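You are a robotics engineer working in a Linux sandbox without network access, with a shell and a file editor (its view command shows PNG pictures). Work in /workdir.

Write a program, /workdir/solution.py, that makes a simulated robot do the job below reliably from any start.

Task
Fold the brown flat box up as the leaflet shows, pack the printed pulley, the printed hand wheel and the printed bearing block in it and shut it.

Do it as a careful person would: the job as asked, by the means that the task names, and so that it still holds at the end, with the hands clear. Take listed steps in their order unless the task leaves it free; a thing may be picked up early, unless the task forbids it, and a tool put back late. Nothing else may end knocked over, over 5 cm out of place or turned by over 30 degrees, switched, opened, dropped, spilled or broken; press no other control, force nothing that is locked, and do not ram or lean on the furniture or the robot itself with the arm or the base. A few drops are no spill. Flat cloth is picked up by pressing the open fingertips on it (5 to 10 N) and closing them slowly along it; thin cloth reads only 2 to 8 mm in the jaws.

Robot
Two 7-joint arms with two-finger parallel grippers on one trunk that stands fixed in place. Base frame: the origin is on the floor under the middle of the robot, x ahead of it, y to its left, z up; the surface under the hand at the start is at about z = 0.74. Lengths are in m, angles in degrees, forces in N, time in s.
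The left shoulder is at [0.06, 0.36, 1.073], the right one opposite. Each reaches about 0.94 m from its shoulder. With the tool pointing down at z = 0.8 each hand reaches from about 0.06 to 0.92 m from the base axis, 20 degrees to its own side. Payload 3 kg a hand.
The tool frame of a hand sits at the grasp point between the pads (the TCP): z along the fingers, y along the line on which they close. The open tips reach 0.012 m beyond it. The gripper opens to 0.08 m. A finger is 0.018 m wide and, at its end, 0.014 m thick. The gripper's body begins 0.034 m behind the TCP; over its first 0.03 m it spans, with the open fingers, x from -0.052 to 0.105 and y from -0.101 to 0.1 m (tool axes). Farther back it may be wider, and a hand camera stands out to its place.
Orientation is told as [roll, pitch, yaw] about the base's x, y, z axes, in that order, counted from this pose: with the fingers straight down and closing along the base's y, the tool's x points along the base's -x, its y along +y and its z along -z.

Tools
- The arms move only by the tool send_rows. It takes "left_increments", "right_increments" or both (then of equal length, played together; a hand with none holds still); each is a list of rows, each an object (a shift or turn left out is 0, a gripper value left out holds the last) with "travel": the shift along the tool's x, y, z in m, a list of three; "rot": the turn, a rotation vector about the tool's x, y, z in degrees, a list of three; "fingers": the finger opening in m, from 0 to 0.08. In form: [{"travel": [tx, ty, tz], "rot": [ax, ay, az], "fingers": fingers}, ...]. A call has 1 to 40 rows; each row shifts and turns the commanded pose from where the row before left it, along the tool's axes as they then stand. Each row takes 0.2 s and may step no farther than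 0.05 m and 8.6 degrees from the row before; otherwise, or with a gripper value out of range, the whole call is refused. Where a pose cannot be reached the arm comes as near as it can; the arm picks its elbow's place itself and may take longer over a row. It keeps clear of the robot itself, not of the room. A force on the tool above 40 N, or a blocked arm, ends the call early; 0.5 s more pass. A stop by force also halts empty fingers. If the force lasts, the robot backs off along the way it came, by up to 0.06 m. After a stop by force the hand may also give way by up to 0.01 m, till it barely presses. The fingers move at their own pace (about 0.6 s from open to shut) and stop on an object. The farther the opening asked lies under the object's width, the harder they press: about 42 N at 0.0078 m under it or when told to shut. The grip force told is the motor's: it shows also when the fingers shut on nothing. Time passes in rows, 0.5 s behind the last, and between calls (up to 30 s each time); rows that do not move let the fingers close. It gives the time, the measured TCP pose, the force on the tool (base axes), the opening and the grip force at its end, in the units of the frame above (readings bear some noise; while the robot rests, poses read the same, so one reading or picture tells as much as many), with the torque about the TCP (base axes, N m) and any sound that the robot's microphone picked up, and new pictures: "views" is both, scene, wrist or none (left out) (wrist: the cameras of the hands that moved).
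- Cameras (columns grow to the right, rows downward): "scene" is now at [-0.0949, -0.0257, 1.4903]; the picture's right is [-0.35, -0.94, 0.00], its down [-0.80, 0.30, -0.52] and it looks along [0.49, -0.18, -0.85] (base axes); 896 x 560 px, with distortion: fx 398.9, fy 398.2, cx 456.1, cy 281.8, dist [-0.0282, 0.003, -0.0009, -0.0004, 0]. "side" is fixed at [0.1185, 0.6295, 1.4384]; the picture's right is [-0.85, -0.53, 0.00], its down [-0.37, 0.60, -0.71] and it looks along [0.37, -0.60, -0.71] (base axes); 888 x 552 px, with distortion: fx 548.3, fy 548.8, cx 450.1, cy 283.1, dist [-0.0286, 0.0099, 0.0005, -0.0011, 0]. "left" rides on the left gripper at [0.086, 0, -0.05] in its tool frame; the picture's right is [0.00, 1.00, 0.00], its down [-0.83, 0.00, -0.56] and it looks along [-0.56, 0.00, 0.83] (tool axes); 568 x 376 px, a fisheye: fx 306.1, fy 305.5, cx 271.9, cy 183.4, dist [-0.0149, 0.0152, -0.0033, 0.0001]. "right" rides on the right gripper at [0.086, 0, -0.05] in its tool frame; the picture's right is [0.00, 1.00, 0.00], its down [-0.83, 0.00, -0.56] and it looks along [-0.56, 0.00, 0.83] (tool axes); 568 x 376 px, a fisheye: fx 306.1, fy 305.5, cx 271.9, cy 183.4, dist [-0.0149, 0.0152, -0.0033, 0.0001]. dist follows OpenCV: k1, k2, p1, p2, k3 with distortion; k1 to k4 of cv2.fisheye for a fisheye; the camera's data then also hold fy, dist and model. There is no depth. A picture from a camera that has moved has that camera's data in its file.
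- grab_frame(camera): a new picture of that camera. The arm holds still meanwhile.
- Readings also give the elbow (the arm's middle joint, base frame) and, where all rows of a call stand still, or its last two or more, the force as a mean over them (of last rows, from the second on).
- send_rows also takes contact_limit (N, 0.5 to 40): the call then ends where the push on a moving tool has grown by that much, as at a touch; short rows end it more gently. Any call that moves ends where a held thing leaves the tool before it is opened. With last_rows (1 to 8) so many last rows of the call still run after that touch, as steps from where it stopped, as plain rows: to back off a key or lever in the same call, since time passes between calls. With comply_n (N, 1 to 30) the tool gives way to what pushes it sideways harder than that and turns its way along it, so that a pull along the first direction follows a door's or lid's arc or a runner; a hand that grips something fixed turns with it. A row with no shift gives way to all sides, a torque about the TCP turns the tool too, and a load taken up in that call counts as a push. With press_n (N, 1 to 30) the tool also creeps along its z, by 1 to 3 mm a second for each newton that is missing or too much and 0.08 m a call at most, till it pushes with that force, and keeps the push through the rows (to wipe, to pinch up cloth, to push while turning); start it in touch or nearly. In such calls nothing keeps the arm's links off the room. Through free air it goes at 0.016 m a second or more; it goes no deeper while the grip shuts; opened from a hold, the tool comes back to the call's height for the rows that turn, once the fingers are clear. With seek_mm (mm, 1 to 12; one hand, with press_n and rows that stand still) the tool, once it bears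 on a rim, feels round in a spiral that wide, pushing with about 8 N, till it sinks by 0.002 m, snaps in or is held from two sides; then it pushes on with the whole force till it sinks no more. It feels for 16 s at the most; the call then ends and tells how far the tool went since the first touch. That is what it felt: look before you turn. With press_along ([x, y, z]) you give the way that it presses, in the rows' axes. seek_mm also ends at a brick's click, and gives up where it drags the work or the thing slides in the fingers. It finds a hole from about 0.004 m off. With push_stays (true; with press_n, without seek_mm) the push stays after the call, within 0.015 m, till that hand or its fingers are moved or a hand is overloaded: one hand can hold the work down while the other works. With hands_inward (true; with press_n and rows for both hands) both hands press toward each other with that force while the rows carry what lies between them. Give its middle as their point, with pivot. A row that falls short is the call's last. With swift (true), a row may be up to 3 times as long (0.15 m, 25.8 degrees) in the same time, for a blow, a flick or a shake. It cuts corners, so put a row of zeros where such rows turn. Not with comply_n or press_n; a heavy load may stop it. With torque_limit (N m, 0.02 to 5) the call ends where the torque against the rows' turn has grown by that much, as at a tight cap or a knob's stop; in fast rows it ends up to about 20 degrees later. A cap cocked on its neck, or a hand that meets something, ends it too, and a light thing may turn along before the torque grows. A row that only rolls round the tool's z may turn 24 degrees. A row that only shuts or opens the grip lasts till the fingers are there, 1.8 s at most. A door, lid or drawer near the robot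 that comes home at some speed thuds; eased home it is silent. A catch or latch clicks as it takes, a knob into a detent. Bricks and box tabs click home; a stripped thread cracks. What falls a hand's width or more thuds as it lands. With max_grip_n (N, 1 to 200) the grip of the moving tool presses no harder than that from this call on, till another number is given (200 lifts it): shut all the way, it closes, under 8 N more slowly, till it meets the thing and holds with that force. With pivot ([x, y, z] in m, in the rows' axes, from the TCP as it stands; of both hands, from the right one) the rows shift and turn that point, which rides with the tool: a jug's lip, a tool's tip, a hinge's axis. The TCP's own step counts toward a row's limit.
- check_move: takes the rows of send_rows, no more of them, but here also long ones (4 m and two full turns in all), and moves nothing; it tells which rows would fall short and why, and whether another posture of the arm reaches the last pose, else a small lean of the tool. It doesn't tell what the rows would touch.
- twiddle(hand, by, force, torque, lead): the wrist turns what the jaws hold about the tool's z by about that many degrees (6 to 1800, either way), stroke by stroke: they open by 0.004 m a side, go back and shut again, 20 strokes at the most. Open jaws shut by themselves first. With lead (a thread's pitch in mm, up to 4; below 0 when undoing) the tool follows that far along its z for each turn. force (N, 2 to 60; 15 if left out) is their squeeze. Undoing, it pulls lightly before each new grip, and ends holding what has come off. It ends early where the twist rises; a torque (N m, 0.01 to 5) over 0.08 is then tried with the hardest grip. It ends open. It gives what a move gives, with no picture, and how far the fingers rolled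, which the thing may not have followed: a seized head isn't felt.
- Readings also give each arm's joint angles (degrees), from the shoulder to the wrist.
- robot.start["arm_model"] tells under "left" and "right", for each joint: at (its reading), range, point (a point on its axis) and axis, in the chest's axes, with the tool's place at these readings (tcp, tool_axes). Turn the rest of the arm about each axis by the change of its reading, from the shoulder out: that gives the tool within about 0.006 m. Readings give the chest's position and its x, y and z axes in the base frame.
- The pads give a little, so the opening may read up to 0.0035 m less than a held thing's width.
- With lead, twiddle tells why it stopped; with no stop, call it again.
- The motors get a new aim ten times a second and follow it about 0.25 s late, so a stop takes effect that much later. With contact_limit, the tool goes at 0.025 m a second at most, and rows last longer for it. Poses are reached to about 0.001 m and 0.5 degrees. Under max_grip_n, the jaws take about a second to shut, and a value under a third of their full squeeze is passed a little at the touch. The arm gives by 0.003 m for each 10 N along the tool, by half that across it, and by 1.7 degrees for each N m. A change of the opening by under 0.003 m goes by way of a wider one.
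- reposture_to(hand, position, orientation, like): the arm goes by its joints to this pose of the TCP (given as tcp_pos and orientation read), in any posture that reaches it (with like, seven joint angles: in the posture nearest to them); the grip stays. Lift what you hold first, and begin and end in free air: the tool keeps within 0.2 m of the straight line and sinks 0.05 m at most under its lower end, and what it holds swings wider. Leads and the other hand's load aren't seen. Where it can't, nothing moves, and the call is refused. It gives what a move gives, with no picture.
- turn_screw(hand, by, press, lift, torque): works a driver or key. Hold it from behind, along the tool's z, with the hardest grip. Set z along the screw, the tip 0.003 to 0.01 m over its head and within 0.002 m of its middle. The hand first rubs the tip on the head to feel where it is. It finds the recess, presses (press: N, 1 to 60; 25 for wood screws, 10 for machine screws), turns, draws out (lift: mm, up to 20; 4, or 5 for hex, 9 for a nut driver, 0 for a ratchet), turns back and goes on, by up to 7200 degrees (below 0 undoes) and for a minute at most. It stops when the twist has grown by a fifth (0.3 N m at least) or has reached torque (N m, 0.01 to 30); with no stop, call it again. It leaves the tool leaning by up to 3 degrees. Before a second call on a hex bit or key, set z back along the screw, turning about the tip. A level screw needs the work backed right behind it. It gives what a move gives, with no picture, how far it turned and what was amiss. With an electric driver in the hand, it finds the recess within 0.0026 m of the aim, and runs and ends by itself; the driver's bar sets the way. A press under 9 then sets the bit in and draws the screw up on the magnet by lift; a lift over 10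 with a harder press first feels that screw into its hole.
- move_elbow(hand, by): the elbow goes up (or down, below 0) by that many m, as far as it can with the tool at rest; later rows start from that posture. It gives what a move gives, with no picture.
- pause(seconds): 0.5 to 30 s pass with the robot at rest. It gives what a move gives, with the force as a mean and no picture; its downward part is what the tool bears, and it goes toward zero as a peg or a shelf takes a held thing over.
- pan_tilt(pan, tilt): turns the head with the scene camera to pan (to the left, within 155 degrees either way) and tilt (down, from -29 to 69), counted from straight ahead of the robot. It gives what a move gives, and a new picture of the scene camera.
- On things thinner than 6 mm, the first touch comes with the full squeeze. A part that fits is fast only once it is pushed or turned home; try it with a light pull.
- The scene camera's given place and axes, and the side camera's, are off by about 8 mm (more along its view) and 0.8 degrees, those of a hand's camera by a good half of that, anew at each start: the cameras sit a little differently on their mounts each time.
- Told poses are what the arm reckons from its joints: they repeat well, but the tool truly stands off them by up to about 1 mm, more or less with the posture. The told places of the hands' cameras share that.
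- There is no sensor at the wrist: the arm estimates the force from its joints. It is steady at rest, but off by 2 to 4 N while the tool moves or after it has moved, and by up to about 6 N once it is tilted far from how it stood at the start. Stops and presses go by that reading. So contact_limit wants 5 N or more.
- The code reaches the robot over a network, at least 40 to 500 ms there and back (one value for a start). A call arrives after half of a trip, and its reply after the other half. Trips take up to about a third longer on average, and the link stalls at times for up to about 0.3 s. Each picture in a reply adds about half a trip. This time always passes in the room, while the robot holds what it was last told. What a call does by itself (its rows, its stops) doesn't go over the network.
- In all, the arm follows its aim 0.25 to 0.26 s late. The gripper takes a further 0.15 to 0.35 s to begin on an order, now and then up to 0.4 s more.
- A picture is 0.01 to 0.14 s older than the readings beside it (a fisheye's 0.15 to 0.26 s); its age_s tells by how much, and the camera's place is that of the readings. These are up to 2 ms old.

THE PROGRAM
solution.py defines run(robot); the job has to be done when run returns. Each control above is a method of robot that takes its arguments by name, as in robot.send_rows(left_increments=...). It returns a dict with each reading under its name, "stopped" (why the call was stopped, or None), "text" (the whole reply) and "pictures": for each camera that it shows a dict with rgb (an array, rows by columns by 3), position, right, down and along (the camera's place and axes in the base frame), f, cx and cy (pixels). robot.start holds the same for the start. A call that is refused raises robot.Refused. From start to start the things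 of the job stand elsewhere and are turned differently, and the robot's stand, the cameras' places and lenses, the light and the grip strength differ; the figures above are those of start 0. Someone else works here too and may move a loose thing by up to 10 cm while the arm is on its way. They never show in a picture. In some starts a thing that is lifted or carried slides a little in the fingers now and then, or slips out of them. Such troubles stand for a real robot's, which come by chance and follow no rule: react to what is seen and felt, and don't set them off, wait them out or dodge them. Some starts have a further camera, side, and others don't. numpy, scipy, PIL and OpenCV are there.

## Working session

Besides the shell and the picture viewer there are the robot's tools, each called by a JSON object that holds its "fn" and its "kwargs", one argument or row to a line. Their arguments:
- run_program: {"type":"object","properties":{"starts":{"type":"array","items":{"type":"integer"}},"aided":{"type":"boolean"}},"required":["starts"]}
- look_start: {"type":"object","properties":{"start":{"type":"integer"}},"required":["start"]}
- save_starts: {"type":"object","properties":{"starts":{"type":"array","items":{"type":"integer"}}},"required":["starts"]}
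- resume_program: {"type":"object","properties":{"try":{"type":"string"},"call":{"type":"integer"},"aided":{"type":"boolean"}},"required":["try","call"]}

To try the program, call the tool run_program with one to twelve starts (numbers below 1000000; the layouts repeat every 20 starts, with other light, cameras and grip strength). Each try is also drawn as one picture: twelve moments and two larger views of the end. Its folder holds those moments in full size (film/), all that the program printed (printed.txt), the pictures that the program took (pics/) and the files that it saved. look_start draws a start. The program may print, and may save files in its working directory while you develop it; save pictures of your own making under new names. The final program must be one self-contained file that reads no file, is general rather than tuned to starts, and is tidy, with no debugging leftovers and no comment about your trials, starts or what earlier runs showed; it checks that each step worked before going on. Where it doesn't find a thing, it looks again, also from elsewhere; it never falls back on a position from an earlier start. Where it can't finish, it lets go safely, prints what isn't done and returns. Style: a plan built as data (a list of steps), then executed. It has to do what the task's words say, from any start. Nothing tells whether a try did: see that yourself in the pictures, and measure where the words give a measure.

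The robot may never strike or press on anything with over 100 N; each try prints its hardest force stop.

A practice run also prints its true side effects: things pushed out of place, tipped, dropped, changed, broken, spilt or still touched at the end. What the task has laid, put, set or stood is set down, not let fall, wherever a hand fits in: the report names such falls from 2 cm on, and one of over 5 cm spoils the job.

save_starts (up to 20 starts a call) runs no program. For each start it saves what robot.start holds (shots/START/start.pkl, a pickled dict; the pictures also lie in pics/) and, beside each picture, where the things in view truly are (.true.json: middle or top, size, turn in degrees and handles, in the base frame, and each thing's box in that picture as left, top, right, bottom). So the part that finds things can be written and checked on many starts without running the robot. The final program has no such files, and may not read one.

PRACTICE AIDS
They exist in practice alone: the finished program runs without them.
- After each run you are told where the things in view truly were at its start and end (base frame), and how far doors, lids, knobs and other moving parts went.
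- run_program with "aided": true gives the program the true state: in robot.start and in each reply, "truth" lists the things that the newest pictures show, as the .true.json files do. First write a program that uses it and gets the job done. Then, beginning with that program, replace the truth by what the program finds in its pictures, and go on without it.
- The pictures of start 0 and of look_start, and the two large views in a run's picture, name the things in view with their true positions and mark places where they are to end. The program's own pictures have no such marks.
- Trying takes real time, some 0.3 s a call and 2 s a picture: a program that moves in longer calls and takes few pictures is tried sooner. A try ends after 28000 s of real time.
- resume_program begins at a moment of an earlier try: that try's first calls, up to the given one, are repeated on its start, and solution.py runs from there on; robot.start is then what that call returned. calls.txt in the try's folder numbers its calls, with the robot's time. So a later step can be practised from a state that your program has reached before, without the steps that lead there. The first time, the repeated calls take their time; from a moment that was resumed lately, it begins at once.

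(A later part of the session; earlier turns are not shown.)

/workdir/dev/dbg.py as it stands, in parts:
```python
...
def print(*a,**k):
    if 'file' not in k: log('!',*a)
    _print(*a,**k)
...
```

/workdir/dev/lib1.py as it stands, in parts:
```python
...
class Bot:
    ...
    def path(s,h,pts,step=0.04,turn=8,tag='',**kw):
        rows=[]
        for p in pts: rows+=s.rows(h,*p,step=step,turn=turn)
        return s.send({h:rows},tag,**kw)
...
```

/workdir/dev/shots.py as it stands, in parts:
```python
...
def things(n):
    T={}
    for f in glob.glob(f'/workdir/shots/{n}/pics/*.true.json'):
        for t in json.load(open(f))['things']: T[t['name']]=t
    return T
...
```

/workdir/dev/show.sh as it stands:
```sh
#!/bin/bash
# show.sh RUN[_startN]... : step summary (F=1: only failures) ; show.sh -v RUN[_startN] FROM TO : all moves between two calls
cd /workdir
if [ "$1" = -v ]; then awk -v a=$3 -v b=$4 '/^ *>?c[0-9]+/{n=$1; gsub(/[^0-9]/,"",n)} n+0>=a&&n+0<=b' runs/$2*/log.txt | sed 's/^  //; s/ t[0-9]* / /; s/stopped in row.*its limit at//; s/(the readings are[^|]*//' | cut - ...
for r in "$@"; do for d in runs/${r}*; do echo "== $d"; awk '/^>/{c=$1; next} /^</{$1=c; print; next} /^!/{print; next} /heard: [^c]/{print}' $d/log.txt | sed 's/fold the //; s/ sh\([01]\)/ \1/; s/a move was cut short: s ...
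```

```bash
cd /workdir; cat dev/fake.py; cat dev/clr.py; cat dev/shots.py; python3 - <<'P'
import sys; sys.path.insert(0,'dev')
from shots import *
import numpy as np
for n in range(20):
    T=things(n); b=T['brown flat box']
    print(n,'box',np.round(b['centre'][:2],2),round(b['yaw']),'parts',*[np.round(T[k]['centre'][:2],2) for k in T if k.startswith('printed')],'| left:',*['%s%s%s'%(k[:14],np.round(t.get('centre',t.get('top')),2),np.round(t.get('size',[0]),2)) for k,t in T.items() if not k.startswith(('brown','printed','goal','box leaf')) and t.get('centre',t.get('top'))[1]>.3])
print(things(0)['printed pulley']); print(things(0)['brown flat box'])
P
```

```text
"""offline dry run: kinematics, arm-arm clearance"""
import sys,pickle,json,numpy as np
sys.path.insert(0,'/workdir/dev')
from kin import *
R0=np.diag([-1.,1,-1])
class Refused(Exception): pass
CT=np.load('/workdir/dev/ctrl.npy').reshape(3,7,4)
def fore_hand(h,q):
    p,R,P,A=ARM[h].fk(q); W=P[4]; a5=A[4]*np.sign(A[4]@(W-P[3])); M=np.c_[a5,A[5],np.cross(a5,A[5])]
    return W+CT[:,:3,:3]@M.T,p+CT[:,3:,:3]@R.T
def ctrl_gap(G):
    return np.mean(np.minimum(*[(np.linalg.norm(G[a][0][:,:,None]-G[b][1][:,None],axis=3)-CT[:,:3,3,None]-CT[:,None,3:,3]).min((1,2)) for a,b in(('left','right'),('right','left'))]))
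class Fake:
    Refused=Refused
    def __init__(s,n):
        s.start=pickle.load(open(f'/workdir/shots/{n}/start.pkl','rb')); s.q={};s.p={};s.R={};s.f={}
        T={}
        import glob
        for f in glob.glob(f'/workdir/shots/{n}/pics/*.true.json'):
            for t in json.load(open(f))['things']: T[t['name']]=t
        s.things=T; s.start['truth']=list(T.values())
        for h in('left','right'):
            s.q[h]=np.array(s.start[h+'_joint angles']); s.p[h]=np.array(s.start[h+'_tcp_pos']); s.R[h]=Rot.from_euler('xyz',s.start[h+'_orientation'],degrees=True).as_matrix()@R0; s.f[h]=0.08
        s.t=0; s.reset(); s.S={h:ARM[h].spheres(s.q[h],0.08) for h in s.q}
    def reset(s): s.minc=(9,0,0); s.mina=9; s.minf=9; s.j6=99; s.sw=0; s.short=0; s.lim=99; s.leaf=9
    def reply(s):
        pass
        r={'clock':s.t,'stopped':None,'text':'','pictures':{c:None for c in('scene','side','left','right')}}
        for h in s.q:
            r[h+'_tcp_pos']=s.p[h].tolist(); r[h+'_orientation']=Rot.from_matrix(s.R[h]@R0).as_euler('xyz',degrees=True).tolist(); r[h+'_gripper_width']=s.f[h]; r[h+'_ft_force']=[0,0,0]; r[h+'_grasp_force']=0; r[h+'_ft_torque']=[0,0,0]; r[h+'_joint angles']=s.q[h].tolist()
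        return r
    def leaflet_gap(s,S):
        t=s.things.get('box leaflet')
        if not t: return 9
        a=np.radians(t['yaw']); d=S[:,:2]-t['centre'][:2]; u=d@[np.cos(a),np.sin(a)]; v=d@[-np.sin(a),np.cos(a)]; z=S[:,2]-0.74
        # v: toward the back; sloping face from (-.0965,0) to (+.0965,.265)
        n=np.array([-.265,.193])/np.hypot(.265,.193); face=(v+.0965)*n[0]+z*n[1]
        return (np.max([face,np.abs(u)-.21,z-.265,-.0965-v],0)-S[:,3]).min()
    def send_rows(s,left_increments=None,right_increments=None,**kw):
        rows={h:r for h,r in(('left',left_increments),('right',right_increments)) if r}
        n=len(next(iter(rows.values()))); assert 1<=n<=40
        for k in range(n):
            for h,r in rows.items():
                row=r[k]; tr=np.array(row.get('travel',[0,0,0.])); ro=np.array(row.get('rot',[0,0,0.]))
                assert np.linalg.norm(tr)<=.05 and np.linalg.norm(ro)<=8.6
                s.p[h]=s.p[h]+s.R[h]@tr; s.R[h]=s.R[h]@Rot.from_rotvec(ro,degrees=True).as_matrix(); s.f[h]=row.get('fingers',s.f[h])
                if row:
                    s.q[h],e,er=ARM[h].ik(s.q[h],s.p[h],s.R[h]); s.short=max(s.short,e+er*.003); s.S[h]=ARM[h].spheres(s.q[h],s.f[h])
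                    m=np.minimum(s.q[h]-ARM[h].rng[:,0],ARM[h].rng[:,1]-s.q[h]); s.lim=min(s.lim,m.min()); s.j6=min(s.j6,s.q[h][5]); s.leaf=min(s.leaf,s.leaflet_gap(s.S[h]))
            c=clearance(s.S['left'],s.S['right'])
            if c[0]<s.minc[0]: s.minc=(c[0],c[1],c[2],s.S['left'][c[1],2]-.74)
            NH=len(hand_spheres(0)); L,Rr=s.S['left'],s.S['right']
            s.mina=min(s.mina,clearance(L[:-NH],Rr)[0],clearance(L,Rr[:-NH])[0])
            G={h:fore_hand(h,s.q[h]) for h in s.q}
            s.minf=min(s.minf,ctrl_gap(G))
            s.t+=.2
        s.t+=.8
        return s.reply()
    def reposture_to(s,hand,position,orientation,like):
        h=hand; s.p[h]=np.array(position); s.R[h]=Rot.from_euler('xyz',orientation,degrees=True).as_matrix()@R0
        s.q[h]=ARM[h].ik(like,s.p[h],s.R[h],100)[0]; s.S[h]=ARM[h].spheres(s.q[h],s.f[h]); s.t+=3; return s.reply()
    def pause(s,seconds): s.t+=seconds; return s.reply()
    def grab_frame(s,camera): return s.reply()
    def pan_tilt(s,pan,tilt): return s.reply()
    def summary(s):
        o='c%3.0f a%3.0f f%3.0f s%2.0f j%2.0f w%3.0f'%(s.minc[0]*1000,s.mina*1000,s.minf*1000,s.short*1000,s.lim,s.j6)+(' L%.0f'%(s.leaf*1000) if s.leaf<.03 else ''); s.reset(); return o

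def nominal(h,p,sw,axes_of):
    from scipy.optimize import least_squares
    R=axes_of(p); tcp=p[:3]-0.012*R[:,2]; A=ARM[h]; s=1 if h=='left' else -1
    q=np.array([0,20,0,120,0,50,-90.])
    for w in np.linspace(0,sw,4):
        def res(q):
            pc,Rc,P,_=A.fk(q); S=P[1]; W=P[4]; E=P[3]; u=(W-S)/np.linalg.norm(W-S); e=E-S; e-=u*(e@u); e/=np.linalg.norm(e)
            lat=np.cross([0,0,1],u); lat/=np.linalg.norm(lat)
            return np.r_[pc-tcp,Rot.from_matrix(R@Rc.T).as_rotvec(),0.3*(s*e@lat-np.sin(np.radians(w)))]
        q=least_squares(res,q+.01,x_scale=50,diff_step=1e-4).x
    return q.round(0)
import sys,json,glob; sys.path.insert(0,'/workdir/dev')
from kin import *
R=sys.argv[1] if len(sys.argv)>1 else sorted(glob.glob('/workdir/runs/*'))[-1]
for l in open(R+'/joints.jsonl'):
    j=json.loads(l)
    if 'left_joint angles' not in j: continue
    S={h:ARM[h].spheres(j[h+'_joint angles'],j[h+'_gripper_width']) for h in ARM}
    c,a,b=clearance(S['left'],S['right'])
    if c<0.12: print(j['call'],'%.0f'%(c*1000),a,b,S['left'][a].round(3),S['right'][b].round(3),np.round(j['left_joint angles']),np.round(j['right_joint angles']))
import json,glob,pickle
def things(n):
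    T={}
    for f in glob.glob(f'/workdir/shots/{n}/pics/*.true.json'):
        for t in json.load(open(f))['things']: T[t['name']]=t
    return T
def start(n): return pickle.load(open(f'/workdir/shots/{n}/start.pkl','rb'))
0 box [0.35 0.  ] 2 parts [ 0.53 -0.24] [ 0.55 -0.13] [ 0.33 -0.26] | left:
1 box [0.52 0.08] 32 parts [ 0.72 -0.21] [ 0.57 -0.24] [ 0.54 -0.16] | left:
2 box [0.47 0.12] 25 parts [ 0.42 -0.15] [ 0.56 -0.13] [ 0.7  -0.12] | left:
3 box [0.4  0.12] 6 parts [ 0.31 -0.06] [ 0.35 -0.17] [ 0.58 -0.11] | left:
4 box [0.52 0.1 ] -8 parts [ 0.4  -0.26] [ 0.51 -0.19] [ 0.72 -0.09] | left:
5 box [0.56 0.12] 6 parts [ 0.66 -0.2 ] [ 0.56 -0.2 ] [ 0.43 -0.11] | left:
6 box [0.47 0.16] 23 parts [ 0.46 -0.1 ] [ 0.62 -0.12] [ 0.38 -0.17] | left:
7 box [0.4  0.26] 2 parts [ 0.32 -0.15] [ 0.4  -0.07] [ 0.5  -0.02] | left:
8 box [0.47 0.15] -4 parts [ 0.32 -0.02] [ 0.45 -0.1 ] [ 0.62 -0.07] | left:
9 box [0.42 0.12] 10 parts [ 0.61 -0.1 ] [ 0.49 -0.2 ] [ 0.66 -0.01] | left:
10 box [0.46 0.22] -20 parts [ 0.37 -0.08] [ 0.64 -0.06] [ 0.51 -0.04] | left:
11 box [0.5  0.07] 23 parts [ 0.5  -0.22] [ 0.64 -0.23] [ 0.63 -0.16] | left:
12 box [0.41 0.18] 12 parts [ 0.36 -0.19] [ 0.46 -0.19] [ 0.55 -0.09] | left:
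13 box [0.58 0.02] -14 parts [ 0.43 -0.22] [ 0.54 -0.25] [ 0.73 -0.23] | left:
14 box [0.51 0.09] 19 parts [ 0.4  -0.14] [ 0.51 -0.18] [ 0.64 -0.16] | left:
15 box [0.53 0.22] 29 parts [ 0.45 -0.06] [ 0.53 -0.15] [ 0.61 -0.09] | left:
16 box [0.44 0.07] -8 parts [ 0.6 -0.2] [ 0.49 -0.21] [ 0.36 -0.19] | left:
17 box [0.54 0.05] -6 parts [ 0.49 -0.2 ] [ 0.33 -0.04] [ 0.32 -0.22] | left:
18 box [0.4  0.24] 6 parts [ 0.56 -0.14] [ 0.37 -0.08] [ 0.33 -0.18] | left:
19 box [0.47 0.15] 4 parts [ 0.41 -0.11] [ 0.66 -0.16] [ 0.67 -0.05] | left:
{'name': 'printed pulley', 'centre': [0.533, -0.24, 0.75], 'size': [0.048, 0.048, 0.02], 'yaw': 66.0, 'tilt': 0, 'foot_top_z': [0.74, 0.76], 'box': [23, 36, 69, 86]}
{'name': 'brown flat box', 'centre': [0.352, 0.003, 0.741], 'size': [0.173, 0.183, 0.003], 'yaw': 2.0, 'tilt': 0, 'foot_top_z': [0.74, 0.743], 'box': [96, -160, 352, -26]}
```

```bash
cd /workdir; W=170 dev/show.sh -v 057_start101 349 530; cat /tmp/ed.py
```

```text
>c349 fold the far wing in J1 [-57 6]
c350 fold_far_wing R[-17.8 204.0 27.2] e[0.2 -1.0 -2.8] F[2 -1 2] L[143.7 329.0 100.0] e[-0.8 -1.0 0.0] F[-1 -0 3]  | box=[1 -1 0] y0 t0
c352 pin R[-17.7 205.2 11.1] e[0.3 0.2 0.7] F[1 -1 1]  | 
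c353 pin R[-17.8 205.0 5.6] e[0.9 2.5 7.6] F[2 -1 15]  | 
c354 pin R[-17.9 205.1 5.5] e[-0.6 3.1 10.3] F[-1 -1 21]  | 
c355 pin R[-17.9 205.0 5.4] e[-1.0 3.7 12.3] F[-4 -3 26]  | 
c356 start_panel L[143.7 275.4 39.8] e[-0.8 -0.6 -0.2] F[0 1 3]  | 
c357 feel_floor L[125.7 275.4 6.4] e[-0.8 -0.6 0.4] F[-0 -0 3]  | box=[1 -1 1] y0 t0
c358 feel_floor L[127.0 275.7 3.2] e[0.5 -0.3 1.7] F[-1 -0 6]  | 
c359 feel_floor L[126.5 275.6 7.5] e[0.0 -0.4 -0.5] F[0 -2 1]  | 
c360 feel_rim L[144.0 275.4 3.1] e[0.5 -0.6 0.5] F[-1 -0 4]  | 
c361 feel_rim L[143.5 276.7 1.1] e[-0.0 0.7 -0.0] F[0 -1 4]  | 
c362 feel_rim L[141.1 276.6 1.7] e[2.6 0.6 0.6] F[7 -3 2]  | Rw=1
c363 lift_panel L[132.3 278.8 24.7] e[3.0 2.5 0.3] F[8 4 0]  | Rw=34 box=[4 0 1] y1 t0
c364 lift_panel L[146.5 277.5 23.7] e[-0.0 1.5 -0.3] F[-2 -0 3]  | Rw=12
c365 feel_rim L[143.7 277.4 2.1] e[0.2 1.4 -0.5] F[-1 0 2]  | 
c366 feel_rim L[143.5 276.1 1.1] e[-0.0 0.1 0.0] F[-1 2 2]  | 
c367 feel_rim L[139.1 275.6 1.9] e[0.6 -0.4 0.8] F[2 -1 1]  | 
c368 feel_rim L[137.9 275.7 1.6] e[1.4 -0.3 0.5] F[6 -0 1]  | 
c369 sweep_panel L[64.6 276.4 17.5] e[1.4 0.0 1.2] F[4 -3 5]  | Rw=156 box=[9 1 0] y2 t0
c370 pause  | box=[10 1 0] y2 t0
c371 sweep_panel L[64.3 276.6 17.2] e[1.1 0.2 0.9] F[4 -2 4]  | 
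c372 sweep_panel L[145.8 276.7 38.5] e[-0.7 0.7 -0.5] F[-1 1 3]  | Rw=93 box=[10 1 1] y2 t0
c373 rest L[93.6 566.6 220.2] e[1.0 -0.4 0.2] F[-1 1 2] R[79.8 -232.6 220.1] e[0.9 0.3 0.1] F[-2 1 0]  | box=[9 0 0] y2 t0
c376 view R[12.1 185.5 179.0] e[2.3 0.0 -1.0] F[1 -2 1] w79.7  | 
c379 rest R[78.4 -234.1 220.0] e[-0.5 -1.2 0.0] F[-0 -0 0]  | 
< ok fold the far wing in sh0.92 (0.476 -0.068 4) err[0 -0] -0.6 top=79/89 Rw=94/93
>c381 fold the near wing in J1 [-52 1]
c382 fold_near_wing L[13.8 284.4 29.4] e[-0.2 -0.6 -0.6] F[0 -0 4] R[-144.7 180.1 101.1] e[-0.2 0.1 1.1] F[-1 -2 -1]  | box=[0 -0 0] y-1 t0
c384 pin L[14.3 285.8 11.3] e[0.3 0.8 0.1] F[-0 -1 2]  | 
c385 pin L[13.9 286.2 6.2] e[4.9 -0.4 8.8] F[6 -4 23]  | box=[0 -0 1] y-1 t0
c386 pin L[13.9 286.2 6.1] e[5.1 0.3 10.1] F[4 -3 29]  | 
c387 start_panel R[-144.7 211.7 41.5] e[-0.2 -0.3 1.5] F[0 -1 1]  | 
c388 feel_floor R[-127.0 211.6 7.3] e[-0.5 -0.4 1.3] F[-0 -1 2]  | 
c389 feel_floor R[-126.4 212.8 2.8] e[0.1 0.8 1.3] F[-0 0 4]  | 
c390 feel_floor R[-126.0 212.3 7.1] e[0.5 0.3 -0.9] F[-1 -0 -0]  | 
c391 feel_rim R[-143.6 212.7 2.4] e[-0.1 0.7 0.2] F[0 -1 2]  | 
c392 feel_rim R[-143.6 212.7 0.2] e[-0.1 0.7 -0.5] F[-0 -0 2]  | 
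c393 feel_rim R[-138.1 211.9 -0.2] e[0.4 -0.1 -0.9] F[-1 -1 0]  | 
c394 feel_rim R[-136.4 211.7 0.4] e[0.1 -0.3 -0.3] F[-0 -1 1]  | 
c395 feel_rim R[-136.1 211.8 0.4] e[-1.6 -0.2 -0.3] F[-4 -1 1]  | 
c396 lift_panel R[-128.3 212.0 25.2] e[-3.9 -1.0 -1.6] F[-8 -5 -1]  | Lw=34 box=[1 -0 1] y-1 t0
c397 lift_panel R[-145.8 211.8 24.0] e[0.7 -0.2 -0.0] F[2 -1 1]  | Lw=12
c398 feel_rim R[-143.2 211.6 2.2] e[0.3 -0.4 0.0] F[0 -0 1]  | 
c399 feel_rim R[-144.2 212.2 0.1] e[-0.7 0.2 -0.6] F[1 -1 1]  | 
c400 feel_rim R[-138.0 212.5 0.0] e[0.5 0.5 -0.7] F[0 -0 1]  | 
c401 feel_rim R[-136.3 212.2 0.7] e[0.2 0.2 0.0] F[0 0 0]  | 
c402 feel_rim R[-135.3 212.4 0.6] e[-0.8 0.4 -0.1] F[-2 0 0]  | 
c403 feel_rim R[-134.4 212.3 0.7] e[-1.9 0.3 -0.0] F[-6 -1 1]  | 
c404 sweep_panel R[-109.4 212.2 31.9] e[-2.1 -0.1 1.3] F[-7 -3 4]  | Lw=68 box=[1 -0 0] y-1 t0
c405 pause  | 
c406 sweep_panel R[-109.3 212.3 31.9] e[-2.0 -0.0 1.3] F[-6 -3 4]  | 
c407 sweep_panel R[-146.1 212.3 35.2] e[0.4 0.3 0.2] F[-0 -0 1]  | Lw=37 box=[1 -0 1] y-1 t0
c408 fold_near_wing L[29.8 303.3 15.6] e[-0.2 1.3 0.6] F[-1 -1 1]  | 
c409 pin L[30.7 301.4 11.0] e[0.7 -0.6 -0.2] F[-1 -0 1]  | 
c410 pin L[30.6 301.8 6.1] e[5.2 -1.6 9.1] F[2 -7 26]  | 
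c411 pin L[30.7 301.7 6.1] e[5.4 0.6 10.0] F[-0 0 28]  | 
c412 finish_panel R[-146.8 212.5 10.3] e[-0.3 0.5 0.3] F[-0 -2 1]  | 
c413 sweep_panel R[-61.5 212.5 17.4] e[1.0 1.2 2.8] F[1 -2 5]  | Lw=154 box=[17 -1 1] y2 t0 flap=2
c414 pause  | Lw=156
c415 sweep_panel R[-61.4 212.5 16.9] e[1.1 1.2 2.3] F[1 -2 5]  | 
c416 sweep_panel R[-146.8 213.0 39.4] e[-0.3 1.0 -0.6] F[0 -1 1]  | Lw=92
c417 rest L[108.6 561.0 220.5] e[-0.8 -0.9 0.5] F[-1 0 2] R[58.9 -235.6 220.3] e[-0.5 1.0 0.3] F[-0 -1 1]  | box=[17 -1 0] y3 t0
c419 view R[13.2 182.7 180.7] e[-0.1 0.7 0.7] F[1 0 -1] w79.7  | 
c422 rest R[58.5 -235.7 220.7] e[-0.9 0.8 0.7] F[0 -1 0]  | 
< ok fold the near wing in sh0.88 (0.492 -0.068 7) err[1 -0] -0.2 top=79/89 Lw=104/92
>c423 make room for the lid J1 [-49 -1]
c424 slide R[-87.3 -29.9 84.5] e[-0.4 0.1 1.0] F[-1 -1 1] w35.0  | box=[1 -0 0] y-0 t0
c426 slide R[-86.1 -29.5 33.6] e[0.6 0.5 0.1] F[-1 -1 1] w35.0  | 
c427 grip_card R[-86.2 -29.6 33.7] e[0.5 0.4 0.2] F[-0 -1 1] w2.5/38  | box=[2 -0 0] y-0 t0
c428 slide R[-112.0 -17.5 33.8] e[0.2 0.7 0.3] F[1 -1 0] w2.5/39  | box=[-22 1 1] y-7 t0
c429 slide R[-86.5 -29.3 33.9] e[0.2 0.7 0.4] F[1 -0 0] w34.7  | box=[1 0 0] y0 t0
c430 slide R[-87.2 -29.4 83.6] e[-0.4 0.6 0.1] F[0 -1 -0] w34.7  | 
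c431 rest R[79.6 -230.4 220.3] e[-0.4 -0.4 0.3] F[-1 -0 -0]  | 
c434 view R[27.5 -0.2 180.1] e[0.3 -0.1 0.1] F[1 -2 -1] w80.0  | 
c437 rest R[79.7 -230.0 220.0] e[-0.3 -0.0 0.0] F[1 0 -0]  | 
< ok make room for the lid sh0.84 (0.470 -0.070 0) err[1 -0] -0.1 top=78/89 Lw=109/92
>c439 fold the flap in J1 [-48 1]
c440 fold_flap R[22.5 207.8 32.3] e[-2.5 0.8 2.3] F[1 -1 2] L[-28.0 379.0 59.9] e[-0.0 -0.5 -0.1] F[-0 -1 2]  | box=[1 -0 0] y-0 t0
c442 pin R[25.1 206.5 5.6] e[0.1 -0.5 -0.1] F[1 1 2]  | 
c443 pin R[25.3 206.6 3.5] e[2.4 1.0 7.9] F[4 -0 16]  | box=[1 -0 1] y-0 t0
c444 pin R[25.3 206.6 3.4] e[2.3 0.7 10.6] F[-1 -3 23]  | 
c445 pin R[25.4 206.6 3.4] e[3.6 1.6 12.9] F[3 -3 26]  | 
c446 feel_floor L[-28.6 358.4 6.1] e[-0.6 -1.1 0.1] F[-1 -1 4]  | 
c447 feel_floor L[-27.7 359.6 3.3] e[0.3 0.1 1.8] F[-2 1 9]  | flap=-0
c448 feel_floor L[-27.9 360.6 7.5] e[0.1 1.1 -0.5] F[-0 -0 2]  | 
c449 feel_rim L[-27.9 377.3 2.1] e[0.1 0.8 -0.6] F[-1 -0 3]  | 
c450 feel_rim L[-27.6 375.8 1.7] e[0.4 -0.7 0.5] F[-0 -0 3]  | 
c451 feel_rim L[-28.2 372.1 1.6] e[-0.2 0.6 0.4] F[1 4 5]  | 
c452 feel_rim L[-28.2 371.9 1.7] e[-0.2 2.4 0.5] F[1 7 4]  | 
c453 lift_panel L[-28.3 363.5 26.7] e[-1.0 2.6 0.5] F[-2 6 2]  | flap=36
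c454 lift_panel L[-28.2 379.4 23.9] e[-0.2 -0.1 0.2] F[0 -1 1]  | flap=13
c455 fold_flap L[0.9 375.2 30.2] e[0.9 0.2 0.2] F[-0 -0 2]  | 
c456 feel_rim L[0.3 372.3 4.3] e[0.3 0.3 0.6] F[0 1 2]  | 
c457 feel_rim L[-0.4 371.9 2.4] e[-0.4 -0.1 0.2] F[0 -0 2]  | 
c458 feel_rim L[0.5 367.3 2.3] e[0.5 0.3 0.1] F[1 1 2]  | 
c459 feel_rim L[0.4 366.8 1.9] e[0.4 1.8 -0.3] F[-0 6 5]  | 
c460 sweep_panel L[0.0 312.2 34.2] e[0.3 0.5 0.7] F[1 3 4]  | flap=111
c461 pause  | 
c462 sweep_panel L[-0.4 312.1 34.0] e[-0.1 0.4 0.5] F[-0 3 4]  | 
c463 sweep_panel L[-0.4 375.1 36.7] e[-0.4 0.1 -0.3] F[-0 -0 1]  | flap=65
c464 rest L[81.0 570.3 219.5] e[-0.2 0.7 -0.5] F[0 -0 2] R[78.7 -230.1 219.6] e[-0.8 0.3 -0.4] F[-0 -0 0]  | box=[0 -0 1] y-0 t0
c467 view R[-17.1 284.5 180.3] e[0.6 -0.7 0.3] F[-0 -2 0] w80.0  | 
c470 rest R[79.1 -231.6 220.2] e[-0.4 -1.2 0.2] F[-0 -0 0]  | 
< ok fold the flap in sh0.95 (0.470 -0.070 0) err[-0 -0] -0.2 top=78/89 Lw=109/92 flap=66/65
>c471 raise the back wall and shut the lid J1 [-67 -2]
c472 rest L[81.5 569.4 220.6] e[-0.0 -0.3 0.6] F[-0 1 2]  | box=[-0 -0 1] y-0 t0
c475 view R[26.3 -0.7 180.0] e[-0.7 -0.6 -0.0] F[1 -1 0] w80.0  | box=[0 0 1] y-0 t0
c478 rest R[79.5 -230.2 220.6] e[-0.8 -0.6 0.6] F[1 -1 -1]  | 
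c479 shut R[-1.3 -85.4 79.9] e[-1.3 -0.9 -0.1] F[1 -2 2] L[0.2 341.2 62.1] e[0.2 -0.7 1.2] F[1 -0 3] w36.0  | 
c481 pin R[0.5 -84.1 64.3] e[0.5 0.4 0.6] F[1 -3 3]  | 
c482 pin R[0.1 -84.8 58.8] e[2.8 0.6 7.8] F[3 -1 25]  | 
c483 pin R[0.0 -84.5 58.8] e[1.9 -0.4 7.7] F[1 -2 26]  | 
c484 raise_lid L[-0.1 324.2 21.9] e[-0.1 -0.3 0.3] F[-0 -2 1] w36.0  | 
c485 grip_card L[-0.3 324.9 22.4] e[-0.3 0.4 0.8] F[-1 1 1] w2.5/39  | box=[0 -1 1] y-0 t0 flap=66
c486 raise_lid L[-0.1 309.4 92.6] e[-0.1 0.5 0.3] F[-1 2 1] w2.5/39  | box=[0 -1 1] y-0 t1 flap=60 lid=9
c487 raise_lid L[-0.2 271.6 155.7] e[-0.2 -0.5 0.5] F[1 3 2] w2.5/39  | flap=54 lid=15
c488 raise_lid L[-0.1 218.1 204.2] e[-0.1 0.5 0.2] F[-3 3 3] w2.5/40  | flap=48
c489 raise_lid L[0.7 150.5 234.9] e[0.7 0.0 0.9] F[-3 2 2] w2.5/39  | box=[1 0 1] y-0 t0 flap=43 lid=12
c490 pause  | box=[0 0 1] y-0 t0 lid=11
c491 raise_lid L[0.6 295.0 122.4] e[0.6 0.0 0.7] F[-1 2 4] w2.5/39  | box=[0 0 0] y-0 t0 flap=59 lid=0
c492 raise_lid L[0.4 294.8 121.9] e[0.4 -0.2 0.3] F[-1 -1 3] w35.7  | 
c493 raise_lid L[-0.5 298.0 165.5] e[-0.5 -0.8 1.1] F[1 -0 -0] w35.7  | 
c494 lean_lid L[-0.1 335.9 53.7] e[-0.1 -1.3 0.8] F[-1 -1 3]  | flap=61 lid=-1
c495 lean_lid L[0.1 213.6 173.5] e[0.1 -1.0 0.9] F[0 1 1]  | flap=65 lid=6
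c496 lean_lid L[0.6 131.4 159.5] e[0.6 0.0 1.2] F[0 -0 1] w79.7  | box=[0 0 1] y-0 t0 lid=9
c497 lean_lid L[0.9 70.4 77.5] e[0.9 -0.6 1.0] F[-1 1 4] w80.0  | Lbe=90 Rbe=90 box=[0 0 0] y-0 t0 bw=90 fw=90 lid=44
c498 lean_lid L[1.4 65.5 73.0] e[1.4 0.2 1.8] F[-1 2 4] w80.0  | lid=48
c499 tuck_flap R[-1.7 -83.5 61.2] e[0.2 0.6 0.2] F[2 -1 2]  | box=[0 -1 0] y-0 t0 fw=89
c500 tuck_flap R[0.0 -158.3 91.5] e[0.0 0.2 -0.4] F[0 -1 0]  | box=[0 -2 0] y-0 t0
c501 tuck_flap L[1.2 61.2 50.1] e[1.6 -0.8 1.1] F[-2 -0 3] w79.7  | box=[0 -3 0] y-0 t0 lid=70
c502 tuck_flap R[-0.4 -126.0 96.5] e[-0.4 0.5 0.6] F[1 -3 0]  | 
c503 tuck_flap R[-0.1 -86.7 62.4] e[-0.1 -0.2 0.5] F[-0 -5 0]  | flap=103 lid=69
c504 tuck_flap L[1.5 60.0 45.5] e[2.1 -0.5 2.2] F[-1 1 4] w79.7  | box=[1 -4 0] y-0 t0 bw=90 flap=111 lid=77
c505 tuck_flap L[1.2 59.3 42.0] e[1.8 -0.3 1.9] F[0 2 5] w79.7 R[0.8 -92.2 62.5] e[0.8 -0.7 0.6] F[-1 -3 1]  | box=[1 -5 0] y-0 t0 bw=87 flap=92 lid=85
c506 tuck_flap R[0.3 -143.2 62.7] e[0.3 0.3 0.8] F[1 -0 1]  | 
c507 tuck_flap L[1.7 53.2 43.7] e[2.4 -1.1 2.4] F[-2 1 5] w79.7  | Lbe=91 Rbe=92 box=[1 -6 0] y-0 t0 bw=89 flap=87 lid=93
c508 pause  | 
c509 tuck_flap L[0.5 53.1 54.9] e[1.2 -1.2 1.6] F[-0 -0 3] w79.7  | Lbe=90 Rbe=90 bw=88 flap=86 lid=94
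c510 tuck_flap L[0.1 53.1 134.4] e[0.8 -1.2 1.1] F[-1 1 0] w79.7  | 
c511 rest L[80.4 569.9 219.2] e[-0.2 -0.4 -0.8] F[0 -0 2] R[79.8 -230.0 221.3] e[-0.5 -0.4 1.3] F[1 -1 -1]  | 
< ok raise the back wall and shut the lid sh0.93 (0.471 -0.074 -0) err[0 -2] 0.1 top=77/89 Lw=109/92 lid=88/94
! The box is folded, packed and shut.
def sub(f,a,b,n=1):
    s=open(f).read(); assert s.count(a)>=1,(f,a); assert n!=1 or s.count(a)==1,(f,a,s.count(a)); open(f,'w').write(s.replace(a,b))
def between(f,a,b,new):
    s=open(f).read(); i=s.index(a); j=s.index(b,i+1); open(f,'w').write(s[:i]+new+s[j:])
V='dev/vision.py'; S='dev/steps.py'; PL='dev/plan.py'; C='dev/core.py'
```

```bash
cd /workdir; python3 - <<'P'
import glob,cv2,numpy as np,re
seen={}
for d in sorted(glob.glob('runs/05[4-7]_*')):
    n=int(d.split('start')[1])%20
    f=sorted(glob.glob(d+'/v*_scene.png'))
    f=[x for x in f if 200<int(re.search(r'v(\d+)_',x).group(1))<300]
    if f: seen[n]=f[-1] if len(f)<3 else f[2]
print(sorted(seen))
ims=[]
for n in sorted(seen):
    im=cv2.imread(seen[n]); im=cv2.resize(im,(448,280)); cv2.putText(im,str(n),(5,25),0,.9,(0,0,255),2); ims.append(im)
while len(ims)%4: ims.append(ims[0]*0)
cv2.imwrite('/tmp/m.png',np.vstack([np.hstack(ims[i:i+4]) for i in range(0,len(ims),4)]))
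P
```

```text
[0, 1, 2, 3, 4, 5, 6, 7, 8, 9, 10, 11, 12, 13, 14, 15, 16, 17, 18, 19]
```

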